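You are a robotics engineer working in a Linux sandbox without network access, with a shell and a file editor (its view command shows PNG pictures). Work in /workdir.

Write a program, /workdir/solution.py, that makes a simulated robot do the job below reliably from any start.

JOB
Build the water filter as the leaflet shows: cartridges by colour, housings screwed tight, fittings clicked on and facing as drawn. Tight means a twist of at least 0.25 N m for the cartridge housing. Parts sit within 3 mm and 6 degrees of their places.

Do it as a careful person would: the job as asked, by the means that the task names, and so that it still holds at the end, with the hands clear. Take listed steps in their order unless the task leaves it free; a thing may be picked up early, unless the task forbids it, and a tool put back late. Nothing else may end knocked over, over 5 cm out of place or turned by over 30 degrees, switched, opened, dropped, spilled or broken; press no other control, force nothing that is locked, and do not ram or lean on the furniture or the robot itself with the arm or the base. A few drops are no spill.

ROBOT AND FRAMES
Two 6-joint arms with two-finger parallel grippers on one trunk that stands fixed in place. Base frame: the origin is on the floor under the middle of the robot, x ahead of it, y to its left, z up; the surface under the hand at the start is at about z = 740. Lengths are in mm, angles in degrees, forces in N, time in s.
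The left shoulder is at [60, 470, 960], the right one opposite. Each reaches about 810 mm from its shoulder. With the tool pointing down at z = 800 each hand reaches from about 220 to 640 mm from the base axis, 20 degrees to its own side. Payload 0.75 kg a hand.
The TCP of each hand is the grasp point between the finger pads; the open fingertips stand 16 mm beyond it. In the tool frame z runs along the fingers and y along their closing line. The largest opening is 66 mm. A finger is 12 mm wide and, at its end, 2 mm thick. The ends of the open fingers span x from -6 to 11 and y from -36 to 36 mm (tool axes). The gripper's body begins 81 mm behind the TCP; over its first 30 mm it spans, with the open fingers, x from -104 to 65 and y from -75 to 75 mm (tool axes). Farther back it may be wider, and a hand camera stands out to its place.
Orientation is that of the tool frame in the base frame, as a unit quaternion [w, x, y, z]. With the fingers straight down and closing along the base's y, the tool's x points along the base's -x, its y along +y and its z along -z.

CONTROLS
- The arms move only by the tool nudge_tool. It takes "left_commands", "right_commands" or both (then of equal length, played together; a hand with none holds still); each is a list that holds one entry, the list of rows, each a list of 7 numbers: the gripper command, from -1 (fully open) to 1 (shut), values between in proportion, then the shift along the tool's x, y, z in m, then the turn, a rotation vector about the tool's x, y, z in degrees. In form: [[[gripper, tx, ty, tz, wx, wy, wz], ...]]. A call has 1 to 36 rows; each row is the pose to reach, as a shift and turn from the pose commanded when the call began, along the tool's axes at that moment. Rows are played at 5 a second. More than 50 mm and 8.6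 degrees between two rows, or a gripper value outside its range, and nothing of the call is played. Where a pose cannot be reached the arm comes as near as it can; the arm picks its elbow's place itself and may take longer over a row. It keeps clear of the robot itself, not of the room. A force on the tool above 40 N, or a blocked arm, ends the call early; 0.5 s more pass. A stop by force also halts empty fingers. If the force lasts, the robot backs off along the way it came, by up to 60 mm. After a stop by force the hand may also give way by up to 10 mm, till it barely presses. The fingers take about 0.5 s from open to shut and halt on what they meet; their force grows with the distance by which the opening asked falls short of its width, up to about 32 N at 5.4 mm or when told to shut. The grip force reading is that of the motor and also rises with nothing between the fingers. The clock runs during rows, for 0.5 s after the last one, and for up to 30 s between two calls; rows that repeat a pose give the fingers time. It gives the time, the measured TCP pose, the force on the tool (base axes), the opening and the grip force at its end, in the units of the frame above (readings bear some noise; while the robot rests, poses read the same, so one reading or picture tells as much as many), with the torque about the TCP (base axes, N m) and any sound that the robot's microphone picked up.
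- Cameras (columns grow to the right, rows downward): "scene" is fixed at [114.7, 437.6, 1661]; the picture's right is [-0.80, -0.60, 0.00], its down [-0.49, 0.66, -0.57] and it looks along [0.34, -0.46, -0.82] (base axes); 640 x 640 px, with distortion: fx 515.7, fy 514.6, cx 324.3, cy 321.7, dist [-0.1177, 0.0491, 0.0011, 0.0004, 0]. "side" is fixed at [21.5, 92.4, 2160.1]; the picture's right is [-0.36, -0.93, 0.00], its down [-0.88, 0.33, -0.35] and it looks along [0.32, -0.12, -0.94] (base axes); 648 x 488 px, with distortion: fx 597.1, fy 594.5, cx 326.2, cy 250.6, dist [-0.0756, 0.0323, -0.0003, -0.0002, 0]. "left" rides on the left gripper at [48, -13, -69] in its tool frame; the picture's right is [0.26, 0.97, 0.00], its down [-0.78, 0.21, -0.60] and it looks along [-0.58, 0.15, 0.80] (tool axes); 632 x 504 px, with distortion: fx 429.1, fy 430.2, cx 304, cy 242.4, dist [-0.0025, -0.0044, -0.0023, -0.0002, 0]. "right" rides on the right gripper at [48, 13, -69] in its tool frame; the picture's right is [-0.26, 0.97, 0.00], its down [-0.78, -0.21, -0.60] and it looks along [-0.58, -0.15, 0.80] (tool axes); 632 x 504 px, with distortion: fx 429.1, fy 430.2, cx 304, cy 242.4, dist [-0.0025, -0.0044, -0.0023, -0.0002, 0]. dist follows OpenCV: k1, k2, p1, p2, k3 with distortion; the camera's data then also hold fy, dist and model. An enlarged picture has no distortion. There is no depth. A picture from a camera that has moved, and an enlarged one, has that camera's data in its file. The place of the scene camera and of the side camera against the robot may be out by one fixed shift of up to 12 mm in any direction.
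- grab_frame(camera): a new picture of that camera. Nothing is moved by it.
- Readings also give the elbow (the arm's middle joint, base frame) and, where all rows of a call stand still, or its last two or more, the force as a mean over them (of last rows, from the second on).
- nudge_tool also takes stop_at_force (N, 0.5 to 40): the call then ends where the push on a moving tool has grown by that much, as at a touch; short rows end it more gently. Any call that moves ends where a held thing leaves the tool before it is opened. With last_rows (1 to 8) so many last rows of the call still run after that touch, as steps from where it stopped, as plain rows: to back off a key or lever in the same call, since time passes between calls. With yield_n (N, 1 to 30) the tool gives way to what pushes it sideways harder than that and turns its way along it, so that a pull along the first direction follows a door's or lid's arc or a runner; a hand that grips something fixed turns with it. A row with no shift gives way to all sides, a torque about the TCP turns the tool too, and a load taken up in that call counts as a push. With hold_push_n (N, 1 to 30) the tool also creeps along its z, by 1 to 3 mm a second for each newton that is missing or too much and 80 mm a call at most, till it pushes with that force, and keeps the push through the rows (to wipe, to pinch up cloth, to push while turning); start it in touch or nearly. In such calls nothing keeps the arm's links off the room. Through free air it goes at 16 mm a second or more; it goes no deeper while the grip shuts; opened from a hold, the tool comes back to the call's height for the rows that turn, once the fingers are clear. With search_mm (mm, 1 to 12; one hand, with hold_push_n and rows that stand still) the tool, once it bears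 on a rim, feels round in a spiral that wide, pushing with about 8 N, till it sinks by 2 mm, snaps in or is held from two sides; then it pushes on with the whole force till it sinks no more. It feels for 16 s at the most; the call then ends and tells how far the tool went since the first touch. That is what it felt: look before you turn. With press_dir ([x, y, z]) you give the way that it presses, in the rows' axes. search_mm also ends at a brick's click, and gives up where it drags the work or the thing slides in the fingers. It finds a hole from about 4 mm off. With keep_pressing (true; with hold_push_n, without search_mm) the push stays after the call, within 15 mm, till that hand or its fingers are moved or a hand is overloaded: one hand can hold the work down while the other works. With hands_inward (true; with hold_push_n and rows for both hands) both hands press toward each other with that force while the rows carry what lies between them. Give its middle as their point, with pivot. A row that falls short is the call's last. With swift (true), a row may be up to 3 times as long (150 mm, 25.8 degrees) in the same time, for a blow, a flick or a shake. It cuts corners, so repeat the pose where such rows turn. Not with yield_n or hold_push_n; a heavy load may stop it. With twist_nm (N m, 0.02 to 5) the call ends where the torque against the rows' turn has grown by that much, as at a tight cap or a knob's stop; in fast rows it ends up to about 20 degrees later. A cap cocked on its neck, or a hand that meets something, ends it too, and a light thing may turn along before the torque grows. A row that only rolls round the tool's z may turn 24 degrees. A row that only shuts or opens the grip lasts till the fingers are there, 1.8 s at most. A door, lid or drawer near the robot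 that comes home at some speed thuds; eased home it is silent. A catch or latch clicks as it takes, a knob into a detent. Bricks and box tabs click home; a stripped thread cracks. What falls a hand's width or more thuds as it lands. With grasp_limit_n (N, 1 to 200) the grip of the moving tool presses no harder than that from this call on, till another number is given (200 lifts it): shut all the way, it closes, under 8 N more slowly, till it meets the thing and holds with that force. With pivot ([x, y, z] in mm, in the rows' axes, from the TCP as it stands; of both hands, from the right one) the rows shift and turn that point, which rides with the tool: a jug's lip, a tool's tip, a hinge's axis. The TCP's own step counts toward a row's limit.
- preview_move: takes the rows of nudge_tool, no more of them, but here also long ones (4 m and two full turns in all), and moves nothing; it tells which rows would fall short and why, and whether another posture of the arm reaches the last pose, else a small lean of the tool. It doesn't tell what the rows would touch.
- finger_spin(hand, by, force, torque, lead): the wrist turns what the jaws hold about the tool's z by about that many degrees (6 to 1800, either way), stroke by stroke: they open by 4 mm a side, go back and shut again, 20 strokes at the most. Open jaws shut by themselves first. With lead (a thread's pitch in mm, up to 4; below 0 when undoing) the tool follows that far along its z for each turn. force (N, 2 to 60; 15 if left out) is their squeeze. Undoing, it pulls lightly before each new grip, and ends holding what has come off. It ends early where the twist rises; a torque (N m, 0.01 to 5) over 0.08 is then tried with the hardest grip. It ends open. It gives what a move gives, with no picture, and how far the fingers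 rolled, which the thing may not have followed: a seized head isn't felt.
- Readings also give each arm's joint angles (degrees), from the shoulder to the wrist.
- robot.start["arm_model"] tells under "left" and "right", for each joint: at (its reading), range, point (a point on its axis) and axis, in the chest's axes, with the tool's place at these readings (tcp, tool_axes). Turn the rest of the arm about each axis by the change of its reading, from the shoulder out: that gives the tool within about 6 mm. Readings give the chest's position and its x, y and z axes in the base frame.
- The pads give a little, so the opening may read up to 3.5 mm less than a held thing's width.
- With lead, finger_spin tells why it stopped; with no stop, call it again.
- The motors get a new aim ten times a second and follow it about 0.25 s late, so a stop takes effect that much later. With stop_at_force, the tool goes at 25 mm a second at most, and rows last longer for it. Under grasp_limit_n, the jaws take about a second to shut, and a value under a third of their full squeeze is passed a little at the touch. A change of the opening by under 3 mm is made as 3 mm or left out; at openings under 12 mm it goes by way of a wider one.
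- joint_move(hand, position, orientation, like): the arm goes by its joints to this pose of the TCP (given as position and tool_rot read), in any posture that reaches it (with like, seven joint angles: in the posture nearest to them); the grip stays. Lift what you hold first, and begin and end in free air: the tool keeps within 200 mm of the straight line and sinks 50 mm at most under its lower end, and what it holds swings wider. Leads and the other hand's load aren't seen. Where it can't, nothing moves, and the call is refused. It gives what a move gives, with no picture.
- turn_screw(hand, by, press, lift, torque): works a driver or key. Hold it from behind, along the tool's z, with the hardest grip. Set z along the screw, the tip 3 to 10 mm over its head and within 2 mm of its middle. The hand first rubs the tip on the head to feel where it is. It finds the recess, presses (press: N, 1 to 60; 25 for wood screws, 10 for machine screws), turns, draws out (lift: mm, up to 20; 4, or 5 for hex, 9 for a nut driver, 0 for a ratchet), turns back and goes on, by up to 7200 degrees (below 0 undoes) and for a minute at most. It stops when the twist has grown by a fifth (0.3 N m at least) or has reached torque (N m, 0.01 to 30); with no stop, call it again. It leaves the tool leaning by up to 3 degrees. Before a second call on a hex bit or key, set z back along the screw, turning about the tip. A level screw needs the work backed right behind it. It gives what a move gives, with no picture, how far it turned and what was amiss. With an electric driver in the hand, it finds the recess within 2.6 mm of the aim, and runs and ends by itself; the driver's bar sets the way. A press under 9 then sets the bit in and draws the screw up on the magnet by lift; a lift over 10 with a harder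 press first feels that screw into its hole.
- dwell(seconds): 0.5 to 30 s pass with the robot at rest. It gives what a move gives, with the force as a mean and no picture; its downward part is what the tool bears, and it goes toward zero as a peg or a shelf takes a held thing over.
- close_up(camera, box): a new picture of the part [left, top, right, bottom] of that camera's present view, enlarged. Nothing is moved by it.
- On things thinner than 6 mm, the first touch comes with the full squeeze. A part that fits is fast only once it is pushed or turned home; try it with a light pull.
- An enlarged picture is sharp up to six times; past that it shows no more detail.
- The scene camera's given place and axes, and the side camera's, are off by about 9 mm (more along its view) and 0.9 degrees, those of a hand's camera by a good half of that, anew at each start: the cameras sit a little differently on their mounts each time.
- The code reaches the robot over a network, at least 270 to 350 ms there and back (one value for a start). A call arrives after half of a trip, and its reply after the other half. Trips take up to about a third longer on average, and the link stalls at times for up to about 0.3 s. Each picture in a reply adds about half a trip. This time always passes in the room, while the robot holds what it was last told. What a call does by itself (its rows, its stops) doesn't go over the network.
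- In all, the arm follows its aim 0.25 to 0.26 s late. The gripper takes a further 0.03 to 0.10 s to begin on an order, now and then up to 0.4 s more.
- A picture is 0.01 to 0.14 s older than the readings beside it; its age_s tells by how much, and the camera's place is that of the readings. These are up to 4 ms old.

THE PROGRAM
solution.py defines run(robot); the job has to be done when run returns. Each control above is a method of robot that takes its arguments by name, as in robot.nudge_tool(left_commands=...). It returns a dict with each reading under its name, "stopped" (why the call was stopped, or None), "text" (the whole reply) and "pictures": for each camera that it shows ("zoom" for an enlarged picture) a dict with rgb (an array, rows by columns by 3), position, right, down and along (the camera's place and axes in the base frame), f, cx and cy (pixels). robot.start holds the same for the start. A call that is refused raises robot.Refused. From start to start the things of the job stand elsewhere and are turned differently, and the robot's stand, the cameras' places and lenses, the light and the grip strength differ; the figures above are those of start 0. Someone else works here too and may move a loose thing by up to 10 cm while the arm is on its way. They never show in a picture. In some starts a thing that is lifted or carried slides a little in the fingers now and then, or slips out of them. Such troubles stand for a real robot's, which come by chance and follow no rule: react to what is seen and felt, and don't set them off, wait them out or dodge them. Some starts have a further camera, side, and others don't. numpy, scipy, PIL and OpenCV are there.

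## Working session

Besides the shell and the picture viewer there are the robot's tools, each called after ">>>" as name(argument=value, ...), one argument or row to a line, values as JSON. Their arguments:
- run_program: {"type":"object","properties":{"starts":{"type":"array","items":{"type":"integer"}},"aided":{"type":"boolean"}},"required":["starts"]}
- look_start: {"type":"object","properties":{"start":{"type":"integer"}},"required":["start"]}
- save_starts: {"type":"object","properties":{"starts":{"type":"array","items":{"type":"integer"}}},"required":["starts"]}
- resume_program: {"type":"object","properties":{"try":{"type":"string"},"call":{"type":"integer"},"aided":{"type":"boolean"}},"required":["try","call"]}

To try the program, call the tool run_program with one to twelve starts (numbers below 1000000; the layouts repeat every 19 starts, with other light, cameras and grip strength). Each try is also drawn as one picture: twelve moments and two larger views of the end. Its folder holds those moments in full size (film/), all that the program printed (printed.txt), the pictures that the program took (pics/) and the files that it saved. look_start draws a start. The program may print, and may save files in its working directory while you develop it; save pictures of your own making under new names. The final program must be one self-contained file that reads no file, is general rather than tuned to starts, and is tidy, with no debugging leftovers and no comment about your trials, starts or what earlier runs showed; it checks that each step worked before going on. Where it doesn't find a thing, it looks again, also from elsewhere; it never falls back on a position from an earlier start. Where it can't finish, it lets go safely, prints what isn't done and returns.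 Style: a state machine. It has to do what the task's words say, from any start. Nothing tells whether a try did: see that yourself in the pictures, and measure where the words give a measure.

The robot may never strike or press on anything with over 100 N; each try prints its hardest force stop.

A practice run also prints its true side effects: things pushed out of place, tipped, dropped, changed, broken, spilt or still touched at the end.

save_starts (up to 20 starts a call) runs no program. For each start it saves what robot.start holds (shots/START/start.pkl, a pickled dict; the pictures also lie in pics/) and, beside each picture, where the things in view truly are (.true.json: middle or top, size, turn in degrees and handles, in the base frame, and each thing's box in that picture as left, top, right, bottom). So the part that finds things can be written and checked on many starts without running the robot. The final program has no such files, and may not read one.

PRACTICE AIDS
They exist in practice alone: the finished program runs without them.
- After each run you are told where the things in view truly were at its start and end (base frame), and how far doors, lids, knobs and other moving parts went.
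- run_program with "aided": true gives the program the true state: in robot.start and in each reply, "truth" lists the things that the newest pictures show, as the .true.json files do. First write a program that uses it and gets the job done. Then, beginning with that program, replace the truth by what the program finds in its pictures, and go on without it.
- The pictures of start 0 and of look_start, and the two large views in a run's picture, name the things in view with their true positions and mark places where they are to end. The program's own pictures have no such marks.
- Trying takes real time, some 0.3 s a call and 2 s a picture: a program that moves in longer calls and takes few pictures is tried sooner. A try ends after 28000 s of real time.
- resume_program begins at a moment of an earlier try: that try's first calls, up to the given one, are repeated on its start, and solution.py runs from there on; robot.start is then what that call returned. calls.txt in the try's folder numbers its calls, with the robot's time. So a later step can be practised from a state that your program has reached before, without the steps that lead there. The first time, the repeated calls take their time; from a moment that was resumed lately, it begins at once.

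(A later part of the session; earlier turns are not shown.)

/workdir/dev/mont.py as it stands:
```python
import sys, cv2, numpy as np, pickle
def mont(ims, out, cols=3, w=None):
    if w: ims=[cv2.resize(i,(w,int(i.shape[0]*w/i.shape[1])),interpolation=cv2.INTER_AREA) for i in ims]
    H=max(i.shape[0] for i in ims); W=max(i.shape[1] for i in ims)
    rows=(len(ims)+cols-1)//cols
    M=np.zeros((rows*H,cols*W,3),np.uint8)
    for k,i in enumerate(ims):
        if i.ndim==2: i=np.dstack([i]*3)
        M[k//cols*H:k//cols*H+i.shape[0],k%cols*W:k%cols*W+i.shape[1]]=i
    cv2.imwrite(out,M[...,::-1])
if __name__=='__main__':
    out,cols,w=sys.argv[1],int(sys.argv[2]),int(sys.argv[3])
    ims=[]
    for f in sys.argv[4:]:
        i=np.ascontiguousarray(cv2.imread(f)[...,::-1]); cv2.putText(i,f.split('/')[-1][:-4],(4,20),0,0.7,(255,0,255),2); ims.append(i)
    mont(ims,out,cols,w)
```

```bash
cd /workdir; cat src/f_arm.py
```

```text
# ---------------------------------------------------------------- the arms

ERROR_SPREAD = np.array([2.0] * 6 + [4.0] * 3 + [0.5] * 3 + [4.0] * 3 + [0.3] * 3)
JOINT_STIFFNESS = np.array([43, 265, 227, 78, 37, 10.4])
RUN_UP = np.array([0.2, 0.6, 0.7, 0.4, 0.5, 0.4])
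TOUCH = 10.0


class Mishap(Exception):
    """Something did not go as planned."""


def slack(hand, q):
    """Middle and half width of the band in which each joint rests beside its aim."""
    T, elbow, wrist, axes = chain(hand, q)
    reach = (np.array([elbow, wrist, T[:3, 3]]) - SHOULDER[hand])[:, :2] @ unit((wrist - SHOULDER[hand])[:2])
    shoulder = max(reach @ [1.1e-3, 1.55e-3, 1.0e-3], 0.4)
    forearm = (reach - reach[0]) @ [0, 1.55e-3, 1.0e-3]
    roll, pitch = axes[3:5] @ np.cross(Z, T[:3, 2])
    middle = np.array([0, 0.15 + 0.93 * shoulder, 0.36 * forearm, 0.44 * roll, 0.06 + 0.24 * pitch, 0])
    return middle, np.array([0.15, 0.3 + 0.61 * shoulder, 0.45, 0.12, 0.2, 0.13])


def stride(hand, a, b, pace):
    """How many rows a move of the joints takes, at so many mm to the row."""
    T = forward(hand, np.linspace(a, b, 9))
    steps = difference(T[:-1], T[1:]) * 8
    return max(norm(steps[:, :3]).max() / pace, norm(steps[:, 3:]).max() / 7.5, abs(b - a).max() / 9)


class Arm:
    """One arm: its readings, the errors of these readings, and moves that allow for its friction."""

    def __init__(self, rig, hand):
        self.rig, self.hand = rig, hand
        self.errors = np.zeros(18)
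        self.grip = -1.0
        self.read(rig.robot.start)
        self.aim, self.doubt = self.q, 1.0
        view = View(rig.robot.start["pictures"][hand])
        self.mount, self.wood = inverse(forward(hand, self.q)) @ view.pose, view.wood

    def read(self, reply):
        """Takes the joint angles, sharpened by the finer reading of the pose."""
        w, x, y, z = reply[self.hand + "_tool_rot"]
        T = pose(reply[self.hand + "_position"], Rotation.from_quat([x, y, z, w]).as_matrix())
        q = np.delete(np.array(reply[self.hand + "_joint angles"], float), 2)
        weight = np.array([20, 20, 20, 12, 12, 12.0])
        J = jacobian(self.hand, q) * weight[:, None]
        miss = difference(forward(self.hand, q), T) * weight
        self.q = q + np.linalg.solve(J.T @ J + 900 * np.eye(6), J.T @ miss)
        self.width = reply[self.hand + "_grip_width"]
        self.force = np.array(reply[self.hand + "_contact_force"])
        self.torque = np.array(reply[self.hand + "_ft_torque"])

    def stand(self, errors):
        return moved(np.eye(4), errors[12:], SHOULDER[self.hand])

    def tool_at(self, q, errors=None):
        errors = self.errors if errors is None else errors
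        return self.stand(errors) @ forward(self.hand, q + errors[:6])

    def lens(self, errors=None):
        """The pose of the hand's camera in the tool frame."""
        return moved(self.mount, (self.errors if errors is None else errors)[6:12], self.mount[:3, 3])

    def camera_at(self, q):
        return self.tool_at(q) @ self.lens()

    def joints(self, T):
        """The joint readings at which the tool truly has these poses."""
        return joints_for(self.hand, inverse(self.stand(self.errors)) @ T) - self.errors[:6]

    def nearest(self, T, q):
        """The joint readings for a tool pose; beyond the arm's range, those near q that bring the fingertips there."""
        exact = self.joints(T)
        if ((exact > JOINT_LIMITS[:, 0]) & (exact < JOINT_LIMITS[:, 1])).all():
            return exact
        return least_squares(lambda q: difference(self.tool_at(q), T, TIP) * [1, 1, 1, 0.4, 0.4, 0.4],
                             np.clip(q, *JOINT_RANGE.T), bounds=JOINT_LIMITS.T, max_nfev=30).x

    @property
    def tool(self):
        return self.tool_at(self.q)

    @property
    def shape(self):
        return hand_shape(self.hand, round(self.width))

    @property
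    def screens(self):
        """The hand and the links, as things that may hide others."""
        joints = [SHOULDER[self.hand], *chain(self.hand, self.q)[1:3]]
        links = [Cylinder(pose(a, align(Z, unit(b - a))), 40, -20, norm(b - a) + 20) for a, b in zip(joints, joints[1:])]
        return [(self.shape, self.tool), (Shape(solids=links).finish(), np.eye(4))]

    def look(self):
        """A picture from the hand's camera."""
        view = View(self.rig.call("grab_frame", camera=self.hand)["pictures"][self.hand], self.wood)
        view.arm, view.q, view.pose = self, self.q, self.camera_at(self.q)
        view.screens = [(fingers_shape(round(self.width)), self.tool)]
        return view

    def send(self, aims, **options):
        """Plays joint aims as rows; a stop on the way is a mishap."""
        for first in range(0, len(aims), 36):
            part = np.array(aims[first:first + 36])
            steps = inverse(forward(self.hand, self.aim)) @ forward(self.hand, part)
            rows = np.c_[np.full(len(part), self.grip), steps[:, :3, 3] / 1000, rot_vector(steps)]
            reply = self.rig.call("nudge_tool", **{self.hand + "_commands": [rows.tolist()]}, **options)
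            self.aim = part[-1]
            if reply["stopped"] or "out of reach" in reply["text"]:
                self.aim, self.doubt = self.q - slack(self.hand, self.q)[0], 8.0
                raise Mishap(reply["stopped"] or "the arm fell short")

    def follow(self, path, pace=35.0, push=None, free=True, **options):
        """Goes through joint readings, each aim set past the friction; push is a force on top of that."""
        if not (joint_margin(np.array(path)) > -4).all():
            raise Mishap("a pose is out of reach")
        middle, half = slack(self.hand, self.q)
        side = np.clip((self.aim + middle - self.q) / half, -1, 1)
        aims, last = [self.aim], self.q

        def head_for(q):
            middle, half = slack(self.hand, q)
            aim = q - middle + half * side
            if push is not None:
                aim += push @ jacobian(self.hand, q)[:3] / 1000 / np.radians(np.radians(JOINT_STIFFNESS))
            count = max(stride(self.hand, aims[-1], aim, 42 if push is None else 14), stride(self.hand, last, q, pace))
            aims.extend(np.linspace(aims[-1], aim, int(count) + 2)[1:])

        for index, q in enumerate(path):
            moving = abs(q - last) > 0.05
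            side = np.where(moving, np.sign(q - last), side)
            if index == 0:
                head_for(last)
            head_for(q)
            last = q
        self.doubt += 0.08 + min(abs(last - self.q).max() / 40, 1)
        self.send(aims[1:] + aims[-1:], **options)
        if free and push is None:
            middle, half = slack(self.hand, self.q)
            found = (self.aim + middle - self.q) / half
            self.doubt /= 1 + self.doubt
            self.aim = self.aim + self.doubt * half * (np.where(moving, side, np.clip(found, -1, 1)) - found)

    def line(self, T, step=8.0):
        """Joint readings along the straight way to a tool pose."""
        start, path = self.tool, [self.q]
        way = difference(start, T)
        for share in np.linspace(0, 1, int(max(norm(way[:3]) / step, norm(way[3:]) / 5)) + 2)[1:]:
            path.append(self.nearest(moved(start, way * share, start[:3, 3]), path[-1]))
        return path[1:]

    def glide(self, T, step=8.0, **options):
        self.follow(self.line(T, step), **options)

    def settle(self, T, point=TIP, within=(0.9, 1.5), way=-Z, tries=4):
        """Brings a point of the tool within (level, height) of a pose. Each try takes the same run-up,
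        so that every joint ends on a known side of its friction."""
        goal = self.nearest(T, self.q)
        run_up = self.nearest(shifted(T, -5 * way), goal) - goal
        run_up = np.where(run_up < 0, -1, 1) * np.maximum(abs(run_up), RUN_UP)
        for count in range(tries + 4):
            miss = difference(self.tool, T, point)
            if norm(miss[:2]) < within[0] and abs(miss[2]) < within[1] and norm(miss[3:]) < 0.9:
                return
            if count >= tries and norm(miss[:3]) < 3.5:
                return
            self.follow([*self.line(self.tool_at(goal + run_up)), goal])
            if count and self.force[2] > TOUCH:
                break
        if norm(difference(self.tool, T, point)[:3]) > 6:
            raise Mishap("the hand is held up")

    def relax(self):
        """Takes the aim back to where friction alone holds the joints."""
        middle, half = slack(self.hand, self.q)
        aim = self.q - middle + np.clip(self.aim + middle - self.q, -half, half) / 2
        self.send(np.linspace(self.aim, aim, int(stride(self.hand, self.aim, aim, 42)) + 2)[1:])

    def seek(self):
        """Lets the robot feel round for a hole under the load. Only a stop tells where that leaves the aim,
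        so a seek in vain is followed by a light touch."""
        down = -forward(self.hand, self.aim)[2, :3]
        with suppress(Mishap):
            self.send([self.aim] * 6, hold_push_n=6, search_mm=4, press_dir=down.tolist())
            self.send([joints_for(self.hand, shifted(forward(self.hand, self.aim), -Z * depth)) for depth in (3, 6, 9)],
                      stop_at_force=0.5)
            self.aim, self.doubt = self.q, 8.0

    def jaws(self, width, limit=200.0, rows=3):
        self.grip = float(np.clip(1 - 2 * width / OPEN, -1, 1))
        self.send([self.aim] * rows, grasp_limit_n=limit)


class Rig:
    """The robot, with both arms kept up to date by every reply."""

    def __init__(self, robot):
        self.robot, self.clicked = robot, False
        self.arms = {hand: Arm(self, hand) for hand in HANDS}
        self.scene = View(robot.start["pictures"]["scene"])

    def call(self, control, **arguments):
        try:
            reply = getattr(self.robot, control)(**arguments)
        except self.robot.Refused as refusal:
            raise Mishap(f"a call was refused: {refusal}") from refusal
        self.clicked |= bool(re.search("heard.*(snap|click)", reply["text"]))
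        for arm in self.arms.values():
            if arm.hand + "_position" in reply:
                arm.read(reply)
        return reply

    def overlook(self, point, radius):
        """An enlarged picture from the scene camera of what lies round a point."""
        scene = self.scene
        half = scene.size * np.clip(radius * scene.scale(point) / scene.size.min(), 1 / 12, 0.45)
        middle = np.clip(scene.pixels(point), half, scene.size - half)
        box = np.r_[middle - half, middle + half].round().astype(int).tolist()
        view = View(self.call("close_up", camera="scene", box=box)["pictures"]["zoom"], scene.wood)
        view.pose, view.far = scene.pose, True
        view.screens = [screen for arm in self.arms.values() for screen in arm.screens]
        return view
```

```bash
cd /workdir; d=runs/059_start116; grep -E "ACCEPT|locate|host base|scene|MISHAP" $d/log.txt | sed 's/  */ /g;s/\[ /[/g;s/ \]/]/g;s/-0\. /0 /g;s/-0\.\]/0]/g' | awk '$1<=780' | grep -v "host base q0.[89]" | cut -c1-150; head -12 $d/log.txt | cut -c1-250; python3 dev/mont.py v/a.png 3 520 $d/p0774look* $d/p0777look* $d/p0811look* $d/p0835look* $d/p0893look* $(ls $d/p*chk_strainer* | head -1)
```

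```text
 35 75 MISHAP survey the base is not seen
 109 293 scene True q0.67 s1.00 [12.1 8.3 16.7 -0.4 -0.5 0.5]
 121 320 host base q0.79 s0.13 n1 [0.3 -0.2 -0.2 0.1 -0.1 -0.1]
 123 323 host base q0.77 s0.12 n1 [0.2 -0.3 -0.2 0.1 -0.1 -0.1]
 127 329 host base q0.76 s0.17 n1 [0.2 -0.1 0.1 0. -0.1 -0.1]
 132 346 host base q0.79 s0.22 n1 [-0.1 0.1 -0.5 0.1 0.2 0]
 137 355 ACCEPT seal [2.2 -3.2 -0.3] z 772.0 tilt 0 yaw -53.0
 148 389 host base q0.52 s0.17 n4 [0.2 0.3 -0.3 -0.2 -0.2 0.]
 150 392 host base q0.51 s0.18 n4 [0.2 0.2 -0.4 -0.3 -0.2 0]
 155 401 host base q0.56 s0.27 n1 [0.1 0.1 0.1 0 0 0]
 160 417 host base q0.63 s0.22 n1 [0.1 0.6 -0.2 0.1 0. -0.1]
 166 428 host base q0.66 s0.23 n1 [0.2 0.7 -0.7 0.1 -0.1 -0.2]
 166 428 ACCEPT seal [1.8 -4.2 -0.3] z 772.0 tilt 0 yaw -70.0
 179 459 host base q0.61 s0.16 n1 [-0.6 -0.4 0.9 0 0.2 -0.2]
 182 464 host base q0.64 s0.14 n1 [-0.1 -0.7 1. -0.1 0.2 -0.2]
 186 470 host base q0.57 s0.27 n4 [0.7 -1.5 -0.2 -0.3 0.2 -0.4]
 190 481 host base q0.64 s0.26 n1 [0.3 -0.2 0.3 -0.1 0.2 0.]
 195 490 host base q0.59 s0.31 n1 [0.4 0.3 0.1 -0.1 0.3 0.]
 200 504 host base q0.64 s0.25 n1 [0.4 -0.4 0. 0.1 0. 0]
 205 513 ACCEPT seal [2.6 -3.2 -0.3] z 772.0 tilt 0 yaw -79.0
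 235 595 host base q0.64 s0.38 n1 [0.4 0.4 0.3 0 0 0]
 237 597 host base q0.63 s0.41 n1 [0.3 0.4 0.5 0. 0. 0.]
 247 614 host base q0.63 s0.44 n1 [0.1 0.5 0.5 0.1 -0.1 0]
 247 614 ACCEPT carbon [2.2 -3. 0.] z 827.0 tilt 0 yaw -168.0
 258 644 host base q1.00 s0.08 n1 [0.1 0.2 -0.2 0 0 0]
 267 658 host base q1.00 s0.10 n1 [0.7 0.1 -0.3 -0.1 -0.1 0.]
 273 668 host base q1.00 s0.08 n1 [0.4 0.3 -0.3 0 0 0.1]
 286 691 host base q0.75 s0.25 n1 [0.4 0.1 0 0.1 0. 0]
 286 691 ACCEPT sediment [1.8 -3. 0] z 827.0 tilt 0 yaw -13.0
 296 715 host base q0.64 s0.20 n1 [0 -0.3 0.4 0. 0 -0.1]
 298 718 host base q0.63 s0.20 n1 [0.1 -0.2 0.2 0. 0 0]
 307 732 host base q0.67 s0.24 n1 [-0.1 0 0.3 0.1 -0.1 -0.1]
 307 732 ACCEPT resin [2.6 -3. 0.] z 827.0 tilt 0 yaw -130.0
 318 762 host base q0.65 s0.29 n1 [0.2 0.2 0.1 0. 0. 0]
 321 767 host base q0.63 s0.29 n1 [0.4 0. 0.2 0 0. 0.]
 329 779 host base q0.66 s0.36 n1 [0.1 0.2 0.3 0.1 -0.1 0.]
 329 779 ACCEPT plug [2.2 -4.6 0.7] z 870.0 tilt 0 yaw -168.0
 354 833 host base q0.79 s0.26 n1 [0.4 0.1 0.4 -0.2 0. 0]
 354 833 ACCEPT plug [1.8 -3.6 0.6] z 870.0 tilt 0 yaw -166.0
 365 862 host base q0.61 s0.20 n1 [0.1 -0.4 0.2 -0.1 0.1 0]
 368 867 host base q0.63 s0.21 n1 [0.3 -0.2 0.2 0 0.1 -0.1]
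 377 881 host base q0.73 s0.21 n1 [0 0.1 0 -0.2 0.1 0.]
 377 881 ACCEPT plug [3.6 -3.6 0.7] z 870.0 tilt 0 yaw -162.0
 406 962 host base q0.45 s0.06 n1 [0 0.2 0.1 0. 0. 0]
 504 1201 ACCEPT housing [2.2 -3.2 0.] z 831.0 tilt 0 yaw 173.0
 508 1212 locate q0.52 s0.50 [-1. -0.5 -0.2 0.3 -0.3 0.3] 
 522 1257 host base q0.66 s0.18 n1 [0 -0.4 0 0. 0.1 0.]
 524 1261 host base q0.66 s0.15 n1 [-0.1 -0.2 0. 0. 0. 0]
 619 1480 ACCEPT housing [-4.2 -5.2 0] z 831.0 tilt 0 yaw -131.0
 624 1494 locate q0.42 s0.30 [-4.8 -3.2 -0.4 0.1 -0.1 -1.5] 
 651 1576 host base q0.77 s0.13 n1 [-3.8 -0.3 0.3 0. 0. -1.2]
 653 1578 host base q0.76 s0.12 n1 [-0.4 -0.2 0.3 0.1 0. -0.2]
 655 1584 host base q1.00 s0.06 n1 [-0.3 0. 0. 0. 0. 0.]
 666 1609 host base q0.75 s0.06 n1 [-1.5 -1. -0.6 -0.2 0.1 0.3]
 741 1786 ACCEPT housing [-1.6 -0.9 0] z 831.0 tilt 0 yaw 162.0
 745 1796 locate q0.51 s0.58 [-3. 2. 0 0.1 -0.1 1.2] moved
 774 1897 host base q0.70 s0.08 n1 [-0.3 -0.1 0 0. 0 -0.1]
   0     0 /workdir/runs/059_start116
  35    75 MISHAP survey the base is not seen
  35    75   cpu survey 8
  35    75 RECOVER
 109   293 scene True q0.67 s1.00 [12.1  8.3 16.7 -0.4 -0.5  0.5]
 109   293 found [('base', [538.0, 3.0, 770.0]), ('leaflet', [813.0, 69.0, 875.0]), ('rack', [587.0, 351.0, 751.0]), ('seal', [585.0, 423.0, 766.0]), ('seal', [632.0, 295.0, 765.0]), ('seal', [608.0, 359.0, 766.0]), ('housing', [602.0, -254.0, 767.0]
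 109   293 left [ 0.2 -0.1  0.  -1.8  1.4  2.  -3.6  1.8 -7.5 -0.3  0.7 -0.1  0.5 -1.6 -0.9  0.1  0.  -0. ]
 109   293 right [  0.6   0.4  -0.2  -1.1  -0.3   0.9 -10.6   1.7   6.5   0.4  -0.2   0.   -0.5   1.6  -0.3  -0.   -0.2   0. ]
 109   293   cpu survey 76
 109   293 TRANSFER seal left from [608. 359. 766.] tilt 0 at 1 lean 25 w 6 -> SEAT [538.   3. 789.] tilt 0 lean 25 cost 1.7
 110   297   jaws 14 -> 13.6 [-0.9 -0.1 -0.8]
 112   302   observe seal q0.82 s0.60 n1 [-0.7  0.1  0.5  0.  -0.  -0. ]
```

View /workdir/v/a.png

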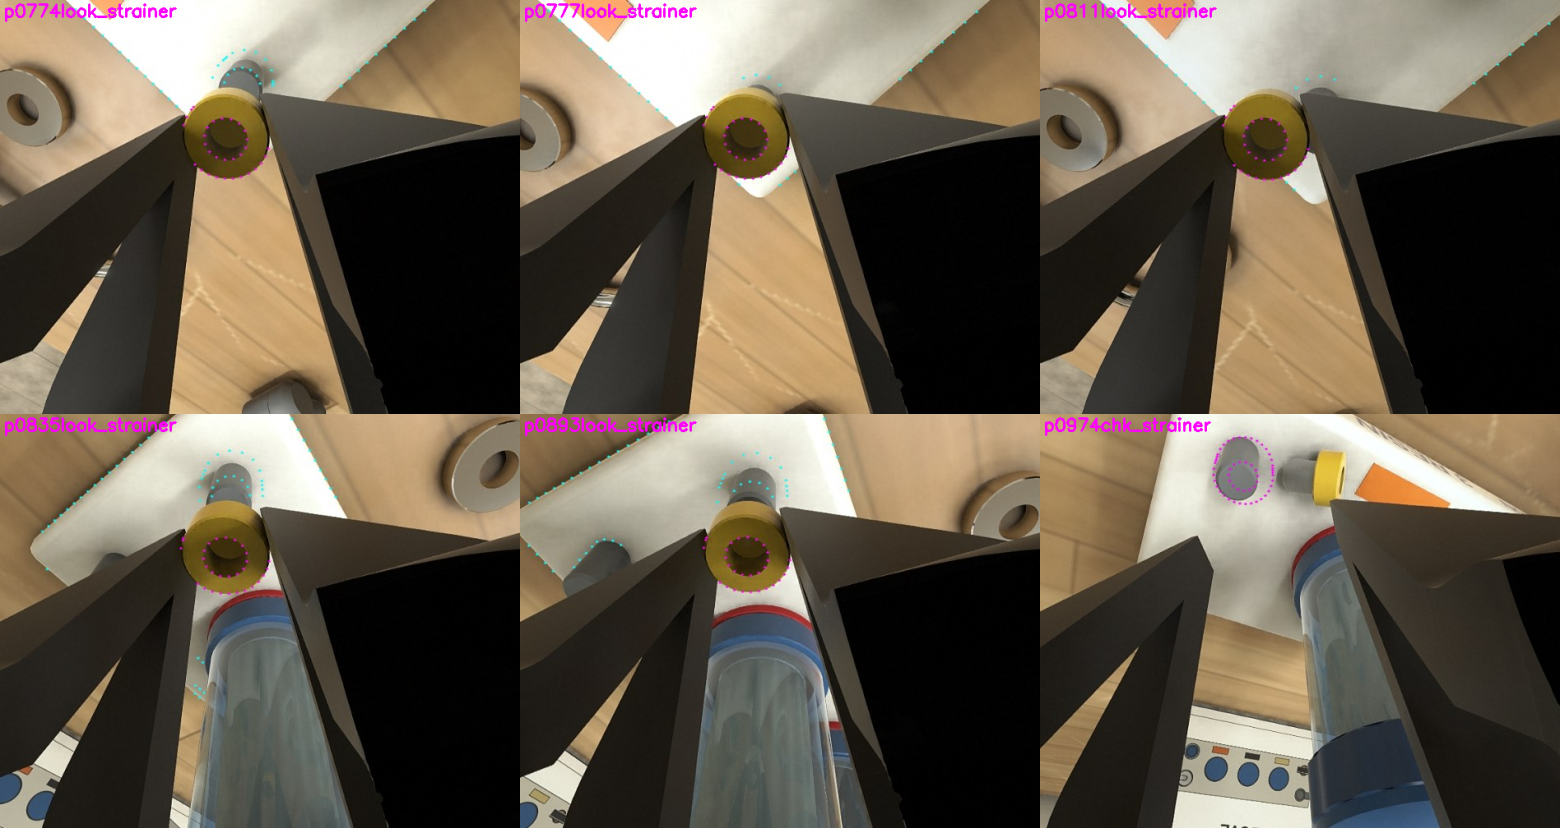

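```bash
cd /workdir; cat src/e_search.py src/g_calibration.py; grep -n "base" src/c_parts.py | head -20
```

```text
class Evidence:
    """Maps of a shrunk view of where it has edges of each direction."""

    def __init__(self, view, zoom):
        self.view, self.zoom = view, zoom
        image = cv2.resize(view.rgb.astype(np.float32), None, fx=self.zoom, fy=self.zoom, interpolation=cv2.INTER_AREA)
        image = cv2.GaussianBlur(image, (0, 0), 0.6)
        self.height, self.width = image.shape[:2]
        gx, gy = (cv2.Sobel(image, cv2.CV_32F, *order) / 4 for order in ((1, 0), (0, 1)))
        xx, xy, yy = dot(gx, gx), dot(gx, gy), dot(gy, gy)
        strength = np.minimum(np.sqrt(xx + yy) * 160 / (image.mean(2) + 40) / 30, 1)
        direction = np.arctan2(2 * xy, xx - yy)
        disc = cv2.getStructuringElement(cv2.MORPH_ELLIPSE, (5, 5))
        maps = [strength * np.maximum(np.cos(direction - k * np.pi / 6), 0) ** 3 for k in range(12)]
        self.edges = np.stack([cv2.dilate(np.uint8(m * 255), disc) for m in maps])

    def scores(self, shape, T, shifts, others=()):
        """How well the shape fits at pose T after each of the level shifts."""
        outline = Outline(self.view, shape, T, others)
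        if len(outline) < 12:
            return np.zeros(len(shifts))
        pick = np.unique(np.linspace(0, len(outline) - 1, 90).astype(int))
        pixels, normals = outline.pixels[pick], outline.normals[pick]
        rates = np.stack([self.view.pixels(outline.points[pick] + e) - pixels for e in (X, Y)])
        at = ((pixels + np.tensordot(shifts, rates, 1) + 0.5) * self.zoom).astype(int)
        column, row = np.clip(at[..., 0], 0, self.width - 1), np.clip(at[..., 1], 0, self.height - 1)
        direction = np.round(heading(normals) / 15).astype(int) % 12
        return self.edges[direction, row, column].mean(1) / 255 * np.sqrt(len(outline) / outline.whole)


evidence = lru_cache(12)(Evidence)


def grid(reach, spacing):
    steps = np.arange(-round(reach / spacing), round(reach / spacing) + 1) * spacing
    return np.stack(np.meshgrid(steps, steps), -1).reshape(-1, 2).astype(float)


def turned(T, degrees, point=(0, 0, 0)):
    """Pose T turned about the vertical through a point of its body."""
    return moved(T, np.r_[0, 0, 0, 0, 0, degrees], apply(T, point))


def search(views, shape, T, reach, turns=(0,), others=(), count=3):
    """The likeliest poses of a shape, shifted level and turned from T, best first."""
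    scales = [view.scale(apply(T, shape.centre)) for view in views]
    maps = [evidence(view, 0.7 ** max(0, round(np.log(1.1 / scale) / np.log(0.7)))) for view, scale in zip(views, scales)]
    shifts = grid(reach, 2.5)
    poses = [turned(T, degrees, shape.centre) for degrees in turns]
    scores = np.array([sum(m.scores(shape, P, shifts, others) for m in maps) for P in poses])
    found = []
    for _ in range(count):
        turn, shift = np.unravel_index(scores.argmax(), scores.shape)
        found.append((scores[turn, shift], shifted(poses[turn], np.r_[shifts[shift], 0])))
        scores[:, norm(shifts - shifts[shift]) < 8] = -1
    return found


CELL = 4.0
CORNER = np.array([160.0, -840.0])
PLACES = np.moveaxis(np.indices((190, 420)), 0, -1) * CELL + CORNER


def cells(points, split=1):
    """Indices into maps over the table, whose cells may be split."""
    return tuple(np.clip(((points[..., i] - CORNER[i]) * (split / CELL) + 0.5).astype(int), 0, PLACES.shape[i] * split - 1)
                 for i in (0, 1))


class Overhead:
    """Maps over the table of the colours that some views show at each height."""

    def __init__(self, views):
        self.views, self.tints, self.masks, self.weights, self.shown, self.maps = views, [], [], [], {}, {}
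        for view in views:
            small = cv2.resize(view.rgb, None, fx=0.5, fy=0.5, interpolation=cv2.INTER_AREA)
            self.tints.append(view.tints(small))
            self.masks.append(np.full(small.shape[:2], 255, np.uint8))
            for shape, T in view.screens:
                self.blank(view, self.masks[-1], shape, T)
            rays = np.dstack([PLACES, np.full(PLACES.shape[:2], TABLE + 20)]) - view.eye
            ahead = dot(unit(rays), view.pose[:3, 2]) > 0.2
            self.weights.append(np.float32(ahead * np.minimum(-rays[..., 2] / norm(rays) / 0.8, 1) ** 3 / 255))

    @staticmethod
    def blank(view, mask, shape, T):
        for solid in shape.solids:
            points = apply(T, solid.points)
            points = points[(points - view.eye) @ view.pose[:3, 2] > 5]
            if len(points):
                outline = cv2.convexHull(np.clip(view.pixels(points) / 2, -9999, 9999).astype(np.int32))
                cv2.fillConvexPoly(mask, outline, 0)
                cv2.polylines(mask, [outline], True, 0, 3)

    @staticmethod
    def sign_of(tints, colour):
        """How far tints speak for a colour; for chrome, all that is not wood does a little."""
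        match = likeness(tints, colour)
        return (match + 1 - likeness(tints, COLOURS.index("wood"))) / 2 if COLOURS[colour] == "chrome" else match

    def explain(self, shape, T):
        """Leaves out the pixels of a thing that is known."""
        self.maps.clear()
        for view, mask in zip(self.views, self.masks):
            self.blank(view, mask, shape, T)

    def level(self, colour, height):
        """The share of the views that show the colour at each place of a level."""
        if colour not in self.shown:
            self.shown[colour] = [np.uint8(self.sign_of(tints, colour) * 255) for tints in self.tints]
        if (colour, height) not in self.maps:
            votes, count = 0.0, 0.25
            for view, shown, mask, weight in zip(self.views, self.shown[colour], self.masks, self.weights):
                (fx, fy), (cx, cy) = view.focal / 2, view.middle / 2 - 0.25
                axes = np.c_[Y * CELL, X * CELL, np.r_[CORNER, height] - view.eye]
                warp = np.array([[fx, 0, cx], [0, fy, cy], [0, 0, 1]]) @ view.pose[:3, :3].T @ axes
                shown, mask = (cv2.warpPerspective(image, warp, weight.shape[::-1], flags=cv2.WARP_INVERSE_MAP | 1)
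                               for image in (shown & mask, mask))
                votes, count = votes + shown * weight, count + mask * weight
            self.maps[colour, height] = votes / count
        return self.maps[colour, height]

    def table(self, on_it):
        """How far each place lies within the table top that bears a given point."""
        wood = np.uint8(self.level(COLOURS.index("wood"), TABLE) > 0.72)
        wood = cv2.morphologyEx(wood, cv2.MORPH_OPEN, np.ones((5, 5)))
        _, labels = cv2.connectedComponents(wood)
        near = labels[(norm(PLACES - on_it[:2]) < 420) & (labels > 0)]
        top = np.isin(labels, near).astype(np.uint8)
        cv2.fillConvexPoly(top, cv2.convexHull(cv2.findNonZero(top)), 1)
        return cv2.distanceTransform(np.pad(top, 1), cv2.DIST_L2, 5)[1:-1, 1:-1] * CELL

    def candidates(self, kind, rest, count, free=True, floor=TABLE):
        """The likeliest poses of a thing that rests in a given way, as (score, pose)."""
        points, colours, weights = probes(kind, rest)
        plain = kind in ROUND and abs(RESTS[kind][rest][2, 2]) > 0.99
        yaws = np.arange(0, 360, 360 if plain else np.clip(350 // SHAPES[kind].size, 3, 15))
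        size, pad = PLACES.shape[:2], int(norm(points[:, :2]).max() / CELL) + 2
        keys = list(zip(colours, (np.round((points[:, 2] + floor - TABLE) / 8) * 8 + TABLE)))
        levels = {key: np.pad(self.level(*key), pad) for key in set(keys)}
        scores = np.zeros((len(yaws), *size), np.float32)
        for score, yaw in zip(scores, yaws):
            offsets = np.round(points @ about(2, yaw).T / CELL).astype(int) + pad
            for (i, j, _), key, weight in zip(offsets, keys, weights):
                score += levels[key][i:i + size[0], j:j + size[1]] * weight
        scores *= free
        found, reach = [], int(min(0.6 * SHAPES[kind].size, 40) / CELL) + 1
        for _ in range(count):
            turn, i, j = np.unravel_index(scores.argmax(), scores.shape)
            found.append((scores[turn, i, j],
                          pose(np.r_[PLACES[i, j], floor], about(2, yaws[turn])) @ RESTS[kind][rest]))
            scores[abs(wrap(yaws - yaws[turn])) < 70, max(i - reach, 0):i + reach, max(j - reach, 0):j + reach] = 0
        return found


@lru_cache(None)
def probes(kind, rest):
    """Points on a resting thing that should show their colour, and beside it that should not."""
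    shape, T = SHAPES[kind], RESTS[kind][rest]
    chance = np.random.default_rng(0)
    marks = shape.marks[shape.marks[:, 3] > COLOURS.index("wood")]
    marks = marks[~shape.hides(marks[:, :3], apply(inverse(T), Z * 1e4), -3.5)]
    shares = {colour: np.sqrt((marks[:, 3] == colour).sum()) for colour in set(marks[:, 3])}
    rows = []
    for colour, share in shares.items():
        share /= sum(shares.values())
        points = apply(T, chance.permutation(marks[marks[:, 3] == colour, :3])[:int(3 + 30 * share)])
        rows += [(*point, colour, share / len(points)) for point in points]
    rows = np.array(rows)
    beside = np.repeat(rows, 24, 0)
    beside[:, :3] += about(2, chance.uniform(0, 360, len(beside)))[..., 0] * chance.uniform(8, 30, (len(beside), 1))
    column = np.stack([np.c_[beside[:, :2], np.full(len(beside), z)] for z in np.linspace(0, rows[:, 2].max(), 12)])
    gap = shape.distance(apply(inverse(T), column)).min(0)
    beside = chance.permutation(beside[(gap > 5) & (gap < 14)])[:24]
    beside[:, 4] = -0.8 / max(len(beside), 1)
    rows = np.vstack([rows, beside])
    return rows[:, :3], rows[:, 3].astype(int), rows[:, 4].astype(np.float32)


# ---------------------------------------------------------------- calibration

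def viewpoints(arm, target, distances, tilts):
    """Joint readings at which the hand's camera sees a point just beyond the fingertips."""
    lens = arm.lens()
    sight = lens[:3, :3] @ unit([0, -0.25, 1])
    tilt, azimuth, roll, distance = (a.ravel() for a in np.meshgrid(
        tilts, np.arange(0, 360, 30), np.arange(0, 360, 30), distances))
    R = about(2, azimuth) @ about(1, 180 - tilt) @ about(2, roll) @ align(sight, Z)
    q = arm.joints(pose(target - R @ lens[:3, 3] - (R @ sight) * distance[:, None], R))
    return q[joint_margin(q) > 6]


def solve_errors(arms, sights, base):
    """Fits the errors of the arms and the base's place to sights: {view: (base as seen, weight)}."""
    groups = []
    for hand in HANDS:
        views = [view for view in sights if view.arm is arms[hand]]
        if views:
            groups.append((arms[hand], views, np.array([view.q for view in views]),
                           *map(np.array, zip(*(sights[view] for view in views)))))

    def placed(x):
        return moved(base, np.r_[x[-3:-1], 0, 0, 0, x[-1]], base[:3, 3])

    def residuals(x):
        errors = dict(zip(HANDS, x[:36].reshape(2, 18)))
        rows = [x[:36] / np.tile(ERROR_SPREAD, 2), x[36:] / 30]
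        for arm, _, q, seen, weight in groups:
            cameras = arm.tool_at(q, errors[arm.hand]) @ arm.lens(errors[arm.hand])
            rows.append((weight @ difference(cameras @ seen, placed(x), SHAPES["base"].centre)[..., None]).ravel())
        return np.concatenate(rows)

    start = np.r_[arms["left"].errors, arms["right"].errors, 0, 0, 0]
    result = least_squares(residuals, start, loss="soft_l1", f_scale=2.5, max_nfev=12)
    for hand, errors in zip(HANDS, result.x[:36].reshape(2, 18)):
        arms[hand].errors = errors
    views = [view for group in groups for view in group[1]]
    return placed(result.x), dict(zip(views, norm(result.fun[39:].reshape(-1, 6))))


def sight_base(view, base, reach):
    """The base as one view shows it and the weight of that sight, or None."""
    shape = SHAPES["base"]
    view.pose = view.arm.camera_at(view.q)
    starts = [T for _, T in search([view], shape, base, reach, np.arange(-8, 9, 2))] if reach else [base]
    fit = best(fit_pose([view], shape, T, np.full(6, 0.02), reach=8) for T in starts)
    fit = fit_pose([view], shape, fit.pose, np.full(6, 0.001))
    if fit.quality < 0.62 or fit.seen < 0.25:
        return None
    spread = np.linalg.inv(fit.information + 1e-4 * np.eye(6)) + np.diag([0.25] * 3 + [0.08] * 3) ** 2
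    return inverse(view.pose) @ fit.pose, np.linalg.cholesky(np.linalg.inv(spread)).T


def spot_base(views):
    """The rough pose of the base, from the first view that shows it clearly, or None."""
    shape, fits = SHAPES["base"], []
    for view in views:
        for score, T in Overhead([view]).candidates("base", 0, 3):
            if score > 0.2:
                fit = fit_pose([view], shape, search([view], shape, T, 15, range(-6, 7, 2))[0][1], np.full(6, 0.02), reach=8)
                if fit.seen > 0.6 and fit.quality > 0.6:
                    fits.append(fit)
        if any(fit.quality > 0.76 for fit in fits):
            break
    return levelled(best(fits).pose, TABLE) if fits else None


def calibrate(arms, views, base):
    """Finds the errors of the arms from their views of the base; returns its pose and the good views."""
    shown = {view: len(Outline(view, SHAPES["base"], base)) for view in views}
    sights = {}
    for view in sorted(views, key=shown.get, reverse=True):
        known = sum(other.arm is view.arm for other in sights)
        sight = shown[view] > 100 and sight_base(view, base, 70 if known < 3 else 25)
        if sight:
            sights[view] = sight
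            base, _ = solve_errors(arms, sights, base)
    for limit in (12, 7):
        sights = {view: sight for view in views if (sight := sight_base(view, base, 0))}
        if not sights:
            break
        base, misses = solve_errors(arms, sights, base)
        sights = {view: sight for view, sight in sights.items() if misses[view] < limit}
        base, _ = solve_errors(arms, sights, base)
    for view in views:
        view.pose = view.arm.camera_at(view.q)
        view.screens = [(view.screens[0][0], view.arm.tool_at(view.q))]
    return base, list(sights)


def calibrate_scene(rig, base, others):
    """Finds from the base where the scene camera truly is; tells whether that has worked."""
    shape, stiffness = SHAPES["base"], np.array([0.004] * 3 + [1.2] * 3)
    view = rig.overlook(apply(base, shape.centre), 230)
    view.far = False
    fit = best(fit_pose([view], shape, T, stiffness, reach=8, anchor=base)
               for _, T in search([view], shape, base, 70, (-2, 0, 2)))
    others = [(other, fit.pose @ inverse(base) @ T) for other, T in others]
    fit = fit_pose([view], shape, fit.pose, stiffness, others, anchor=base)
    if fit.quality > 0.45:
        rig.scene.pose = base @ inverse(fit.pose) @ view.pose
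    return fit.quality > 0.45
15:def base_shape():
94:    "base": base_shape(),
```

```bash
cd /workdir; cat src/d_vision.py; sed -n 1,75p src/c_parts.py
```

```text
# ---------------------------------------------------------------- vision

def wood_tint(rgb, guess=None):
    """The tint of the table in a picture: near a guess, or else that of the warmest large area."""
    pixels = rgb[::8, ::8].reshape(-1, 3)
    tints = tint(pixels)
    lit = tints[:, 2] > min(4, np.median(tints[:, 2]))
    if guess is None:
        order = np.argsort(tints[lit, 0] - tints[lit, 1])
        guess = np.median(tints[lit][order[int(0.72 * len(order)):int(0.94 * len(order))]], 0)
    for _ in range(2):
        near = lit & (pixels[:, 0] < BURNT) & (norm(tints[:, :2] - guess[:2]) < 0.08)
        guess = np.median(tints[near], 0) if near.mean() > 0.05 else guess
    return guess


class View:
    """A picture with the pose of its camera."""

    def __init__(self, picture, wood=None):
        self.rgb = np.ascontiguousarray(picture["rgb"], np.uint8)
        self.size = np.array(self.rgb.shape[1::-1])
        self.focal = np.array([picture["f"], picture.get("fy", picture["f"])], float)
        self.middle = np.array([picture["cx"], picture["cy"]], float)
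        self.lens = np.array(picture.get("dist", np.zeros(5)), float)
        u, _, v = np.linalg.svd(np.array([picture["right"], picture["down"], picture["along"]]).T)
        self.pose = pose(picture["position"], u @ v)
        self.screens, self.far = [], False
        self.wood = wood_tint(self.rgb, wood)

    @property
    def eye(self):
        return self.pose[:3, 3]

    def pixels(self, points):
        q = (points - self.eye) @ self.pose[:3, :3]
        x = q[..., :2] / np.maximum(q[..., 2:], 1e-2)
        if self.lens.any():
            k1, k2, p1, p2, k3 = self.lens
            r, a, b = np.minimum(dot(x, x), 2), x[..., 0], x[..., 1]
            x = x * (1 + r * (k1 + r * (k2 + r * k3)))[..., None] + np.stack(
                [2 * p1 * a * b + p2 * (r + 2 * a * a), p1 * (r + 2 * b * b) + 2 * p2 * a * b], -1)
        return x * self.focal + self.middle

    def scale(self, point):
        """Pixels for each mm at a point."""
        return self.focal[0] / max((point - self.eye) @ self.pose[:3, 2], 10)

    def inside(self, pixels, border=4):
        return ((pixels >= border) & (pixels < self.size - 1 - border)).all(-1)

    def hidden(self, points, others, grow=1.0):
        """Which points lie behind the other things, given as (shape, pose)."""
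        hidden = np.zeros(len(points), bool)
        rays = unit(points - self.eye)
        for shape, T in [*others, *self.screens]:
            centre = apply(T, shape.centre) - self.eye
            near = ~hidden & (norm(np.cross(rays, centre)) < shape.size + 3)
            if near.any():
                into = inverse(T)
                start = points[near] - rays[near] * (grow + 1.5)
                hidden[near] = shape.hides(apply(into, start), apply(into, self.eye), grow)
        return hidden

    def sample(self, pixels):
        pixels = pixels.astype(np.float32)
        return cv2.remap(self.rgb, pixels[..., 0], pixels[..., 1], cv2.INTER_LINEAR,
                         borderMode=cv2.BORDER_REPLICATE).astype(np.float32)

    def tints(self, rgb):
        """The tints of pixels; an overexposed one is taken to lie between wood and white."""
        u, v, level = np.moveaxis(tint(rgb) - self.wood, -1, 0)
        v = np.where(rgb[..., 1] > BURNT, np.minimum(v, 0.3), v)
        return np.stack([np.where(rgb[..., 0] > BURNT, np.maximum(u, np.minimum(-0.7 * v, 0)), u), v, level], -1)

    def likeness(self, rgb, colour):
        """How well pixels match a colour, in the light or in the shade; chrome may mirror anything."""
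        tints = self.tints(rgb)
        match = np.maximum(likeness(tints, colour), 0.9 * likeness(tints + np.float32(Z * 0.6), colour))
        return np.maximum(match, 0.6 * (colour == COLOURS.index("chrome")))

    def shows(self, shape, T, others):
        """How well each mark of a shape that is in sight has its colour."""
        marks = shape.marks[~shape.hides(shape.marks[:, :3], apply(inverse(T), self.eye), -3.5)]
        points = apply(T, marks[:, :3])
        pixels = self.pixels(points)
        match = self.likeness(self.sample(pixels[None])[0], marks[:, 3].astype(int))
        return match[self.inside(pixels) & ~self.hidden(points, others)]


class Outline:
    """The edge samples of a shape at a pose that a view should show."""

    def __init__(self, view, shape, T, others=()):
        points, along, outward, colours, shown = shape.edges(apply(inverse(T), view.eye))
        index = np.flatnonzero(shown)
        self.whole = max(len(index), 1)
        points = apply(T, points[index])
        pixels = view.pixels(points)
        keep = view.inside(pixels)
        keep[keep] = ~view.hidden(points[keep], others)
        self.index = index[keep]
        self.points, self.pixels, self.colours = points[keep], pixels[keep], colours[self.index]
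        along, outward = (view.pixels(self.points + 0.05 * v[self.index] @ T[:3, :3].T) - self.pixels
                          for v in (along, outward))
        normals = unit(np.c_[along[:, 1], -along[:, 0]])
        self.normals = normals * np.where(dot(outward, normals) < 0, -1, 1)[:, None]
        self.view = view

    def __len__(self):
        return len(self.index)

    def measure(self, reach, depth):
        """Offset along each normal to the likeliest edge within reach, its contrast, and how well
        the colour fits at that depth within it."""
        steps = np.arange(-reach - depth, reach + 3, dtype=float)
        line = self.pixels[:, None] + self.normals[:, None] * steps[:, None]
        along = self.normals[:, None, ::-1] * [1.5, -1.5]
        profile = sum(self.view.sample(line + k * along) for k in (-1, 0, 1)) / 3
        colour = self.view.likeness(profile[:, :2 * reach + 1], self.colours[:, None])
        profile, steps = profile[:, depth - 2:], steps[depth:-2]
        slope = norm(profile[:, 2:] - profile[:, :-2]) * 160 / (profile[:, 1:-1].mean(2) + 40)
        before, here, after = slope[:, :-2], slope[:, 1:-1], slope[:, 2:]
        peaks = here * (here >= after) * (here > before)
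        best = (np.sqrt(np.minimum(peaks, 60)) * (0.4 + colour) * np.exp(-(steps / reach) ** 2)).argmax(1)
        pick = np.arange(len(best)), best
        bend = np.minimum(before[pick] - 2 * here[pick] + after[pick], -1e-6)
        return steps[best] + np.clip((before[pick] - after[pick]) / (2 * bend), -1, 1), peaks[pick], colour[pick]

    def gradient(self, centre):
        """Pixels along each normal for each mm and degree that the shape moves; from afar, distance doesn't show."""
        base = self.pixels
        shift = np.stack([dot(self.view.pixels(self.points + 0.01 * e) - base, self.normals) / 0.01
                          for e in np.eye(3)], 1)
        ray = unit(centre - self.view.eye) * self.view.far
        return np.hstack([shift - np.outer(shift @ ray, ray), np.radians(np.cross(self.points - centre, shift))])


class Fit:
    """A fitted pose, the share of edges that agree with it, and its information matrix."""

    def __init__(self, T, quality=0.0, seen=0.0, information=np.zeros((6, 6))):
        self.pose, self.quality, self.seen, self.information = T, quality, seen, information


def fit_pose(views, shape, T, stiffness, others=(), reach=4.0, anchor=None, rounds=8, pivot=None):
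    """Moves a shape onto the edges in the views; stiffness ties it, about a pivot, to the anchor pose.
    The outline may also swell a little, so that its size is not taken for its distance."""
    anchor, pivot = T if anchor is None else anchor, shape.centre if pivot is None else pivot
    stiffness = np.diag(np.r_[stiffness, 16] + 1e-3)
    fit = Fit(T)
    for share in np.minimum(np.geomspace(1.4, 0.15, rounds), 1):
        centre = apply(T, pivot)
        rows, whole = [], 0
        for view in views:
            outline = Outline(view, shape, T, others)
            whole += outline.whole
            if len(outline):
                scale = view.scale(apply(T, shape.centre))
                span = int(np.clip(reach * share * scale, 3, 30))
                fine = max(1.0, 0.3 * scale)
                sizes = np.tile([scale, max(span / 4, 0.8 * fine), fine], (len(outline), 1))
                rows.append(np.c_[outline.gradient(centre), sizes, *outline.measure(span, int(2.5 + 0.6 * scale))])
        if sum(map(len, rows)) < 10:
            return Fit(T)
        rows = np.vstack(rows)
        J, (spread, fine, offset, contrast, colour) = rows[:, :7], rows[:, 7:].T
        pull = stiffness @ np.r_[difference(T, anchor, pivot), 0]
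        step = np.zeros(7)
        for _ in range(4):
            weight = np.minimum(contrast / 20, 1) * (0.3 + 0.7 * colour) / 4 / (spread ** 2 + (offset - J @ step) ** 2)
            information = J.T @ (J * weight[:, None])
            step = np.linalg.solve(information + stiffness, J.T @ (weight * offset) + pull)
        T = moved(T, step[:6], centre)
        agree = (abs(offset - J @ step) < 1.2 * fine) & (contrast > 6)
        fit = Fit(T, (agree * (0.4 + 0.6 * colour)).mean(), len(rows) / whole, information[:6, :6])
    return fit


def best(fits):
    return max(fits, key=lambda fit: fit.quality)


# ---------------------------------------------------------------- the kit

DECK = 30.0
STATIONS = {"sediment": -84.0, "carbon": 0.0, "resin": 84.0}
WRAPS = {"sediment": "pale", "carbon": "black", "resin": "orange"}
INLET, GAUGE_PIN, TAP_PIN, CAP_PIN = (-152, 30), (-152, -30), (152, 30), (152, -30)


def pin(radius, low, high, bevel=0.8):
    return [(0, low), (radius, low), (radius, high - bevel), (radius - bevel, high), (0, high)]


def base_shape():
    shape = Shape(4.0)
    for name, x in STATIONS.items():
        shape.lathe(pin(21.2, 0, 14.6), "grey", pose([x, 0, DECK]))
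        shape.lathe(pin(6.27, 14.6, 30.8, 1.2), "grey", pose([x, 0, DECK]))
        shape.patch([(x + a, b, DECK + 0.2) for a, b in ((-20.1, -50), (20.1, -50), (20.1, -35.8), (-20.1, -35.8))],
                    WRAPS[name])
    shape.lathe(pin(6.8, 0, 15.8), "brass", pose([*GAUGE_PIN, DECK]))
    shape.lathe(pin(10.35, 0, 14.8)[:-1] + [(6.15, 14.8), (6.15, 10)], "grey", pose([*INLET, DECK]), [4])
    for place in (TAP_PIN, CAP_PIN):
        shape.lathe(pin(6.8, 0, 23.8), "grey", pose([*place, DECK]))
    for out, half, length in ((X, 179.6, 48), (-X, 179.6, 48), (Y, 57.6, 170), (-Y, 57.6, 170)):
        middle, along = out * (half - 5.3) + Z * (DECK - 5.3), np.cross(Z, out) * length
        shape.limb(middle - along, middle + along, (5.3, 5.3), "white", facing=out + Z * 0.8)
    shape.mark([(x, y, DECK) for x in range(-170, 171, 20) for y in (-29, 30, 46) if abs(x) < 135 or y > 40], "white")
    shape.solids.append(Hull([(x * (180 - cut), y * (58 - cut), z) for x in (1, -1) for y in (1, -1)
                              for cut, z in ((0.5, 0), (0.5, DECK - 5.5), (5.5, DECK))]))
    return shape.finish()


def cartridge_shape(colour):
    return (Shape().lathe([(6.8, 4), (6.8, 0), (17.4, 0), (18, 0.6), (18, 4.7), (0, 4.7)], "white", creases=[1])
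            .lathe([(17.9, 4.7), (17.9, 80.1)], colour)
            .lathe([(0, 80.1), (18, 80.1), (18, 84.2), (17.4, 84.8), (6.8, 84.8), (6.8, 81)], "white", creases=[4])
            .finish())


def housing_shape():
    return (Shape(4.0).lathe([(21.6, 3), (21.6, 0), (26.9, 0), (27.7, 0.8), (27.7, 14), (0, 14)], "blue", creases=[1])
            .lathe([(27.7, 14), (25.3, 14), (25.3, 15)], "blue", creases=[1]).lathe([(25.3, 14), (25.3, 91.6)], "glass")
            .lathe([(25.3, 90.6), (25.3, 91.6), (27.5, 91.6)], "blue", creases=[1])
            .lathe([(0, 91.6), (27.5, 91.6), (27.5, 106.9), (26, 110.4), (16, 112.2), (0, 113.2)], "blue").finish())


def gauge_shape():
    dial = pose([0, 0, 45], about(0, -90))
    return (Shape(2.5).lathe([(7.3, 3), (7.3, 0), (12.5, 0), (13, 0.5), (13, 17.2), (11.3, 17.2), (6.1, 27.5)],
                             "brass", creases=[1])
            .lathe([(0, -8), (20.9, -8), (20.9, 6.2), (19, 8.1), (0, 8.1)], "black", dial)
            .patch(apply(dial, round_z(*range(360, 0, -24)) * 19 - Z * 8.1), "dial").finish())


def elbow_shape():
    nozzle = pose([0, 0, 34], about(1, -90))
    return (Shape(2.0).lathe([(10.9, 3), (10.9, 0), (15, 0), (15.5, 0.5), (15.5, 37.7), (11.5, 43.9), (0, 43.9)],
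                             "grey", creases=[1])
            .lathe([(8, 13), (8, 28), (0, 28)], "grey", nozzle)
            .lathe([(0, 28.1), (6.8, 28.1), (6.8, 31.8), (3.4, 31.8), (3.4, 29)], "blue", nozzle, [1, 3]).finish())


def faucet_shape():
    path = [(0, 32.6), (0, 96), (1.2, 103.1), (5.5, 112), (13.5, 119.9), (24.8, 124.4), (33, 124.8), (44, 124.8),
            (54.7, 123), (62.4, 114.9), (65, 107), (65, 84.6)]
    return (Shape().lathe([(7.2, 3), (7.2, 0), (15.3, 0), (15.8, 0.5), (15.8, 28), (5.3, 32.6)], "chrome", creases=[1])
            .tube([(x, 0, z) for x, z in path], 5.3, "chrome")
            .lathe([(5.3, -1), (5.3, 0), (0, 0)], "chrome", pose([65, 0, 84.6], about(0, 180))).finish())


def leaflet_shape():
    card = [(0, 210, 0), (0, -210, 0), (150, -210, 268), (150, 210, 268)]
    shape = Shape(12.0).patch(card, "white")
```

```bash
cd /workdir; d=runs/059_start116; ls $d/pics | head -40 | tr '\n' ' '; ls $d/find*; python3 dev/mont.py v/a.png 4 400 $(ls $d/pics/*.png | grep -v "^.*/000_" | head -16); ls dev/*.py | tr '\n' ' '
```

```text
000_left.json 000_left.png 000_right.json 000_right.png 000_scene.json 000_scene.png 000_side.json 000_side.png 006_left.json 006_left.png 008_left.json 008_left.png 011_left.json 011_left.png 014_left.json 014_left.png 016_left.json 016_left.png 019_left.json 019_left.png 021_left.json 021_left.png 024_left.json 024_left.png 028_right.json 028_right.png 030_right.json 030_right.png 033_right.json 033_right.png 036_right.json 036_right.png 038_right.json 038_right.png 041_right.json 041_right.png 043_right.json 043_right.png 046_right.json 046_right.png runs/059_start116/find0107.pkl
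runs/059_start116/find0996.pkl
runs/059_start116/find1253.pkl
dev/audit.py dev/cal1.py dev/col.py dev/core.py dev/data.py dev/dry.py dev/e1.py dev/e2.py dev/e3.py dev/e4.py dev/e5.py dev/e6.py dev/e60.py dev/e61.py dev/e62.py dev/e63.py dev/e64.py dev/e65.py dev/e7.py dev/e8.py dev/errfit.py dev/errs.py dev/fa.py dev/final_055.py dev/fitbase.py dev/fitfaucet.py dev/fitparts.py dev/fr.py dev/fr2.py dev/h.py dev/kin0.py dev/last_solution.py dev/lk.py dev/mkobs.py dev/mont.py dev/ortho.py dev/p1.py dev/sub.py dev/surv.py dev/synth.py dev/t.py dev/t10.py dev/t11.py dev/t12.py dev/t13.py dev/t14.py dev/t15.py dev/t16.py dev/t17.py dev/t18.py dev/t19.py dev/t2.py dev/t20.py dev/t21.py dev/t22.py dev/t23.py dev/t24.py dev/t25.py dev/t26.py dev/t27.py dev/t28.py dev/t29.py dev/t3.py dev/t30.py dev/t31.py dev/t32.py dev/t33.py dev/t34.py dev/t35.py dev/t4.py dev/t40.py dev/t41.py dev/t42.py dev/t43.py dev/t44.py dev/t45.py dev/t46.py dev/t47.py dev/t48.py dev/t5.py dev/t50.py dev/t51.py dev/t52.py dev/t6.py dev/t60.py dev/t61.py dev/t62.py dev/t63.py dev/t64.py dev/t65.py dev/t66.py dev/t67.py dev/t68.py dev/t69.py dev/t7.py dev/t70.py dev/t8.py dev/t9.py dev/unused.py dev/vis0.py dev/x0.py dev/x1.py dev/x2.py dev/x3.py 
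```

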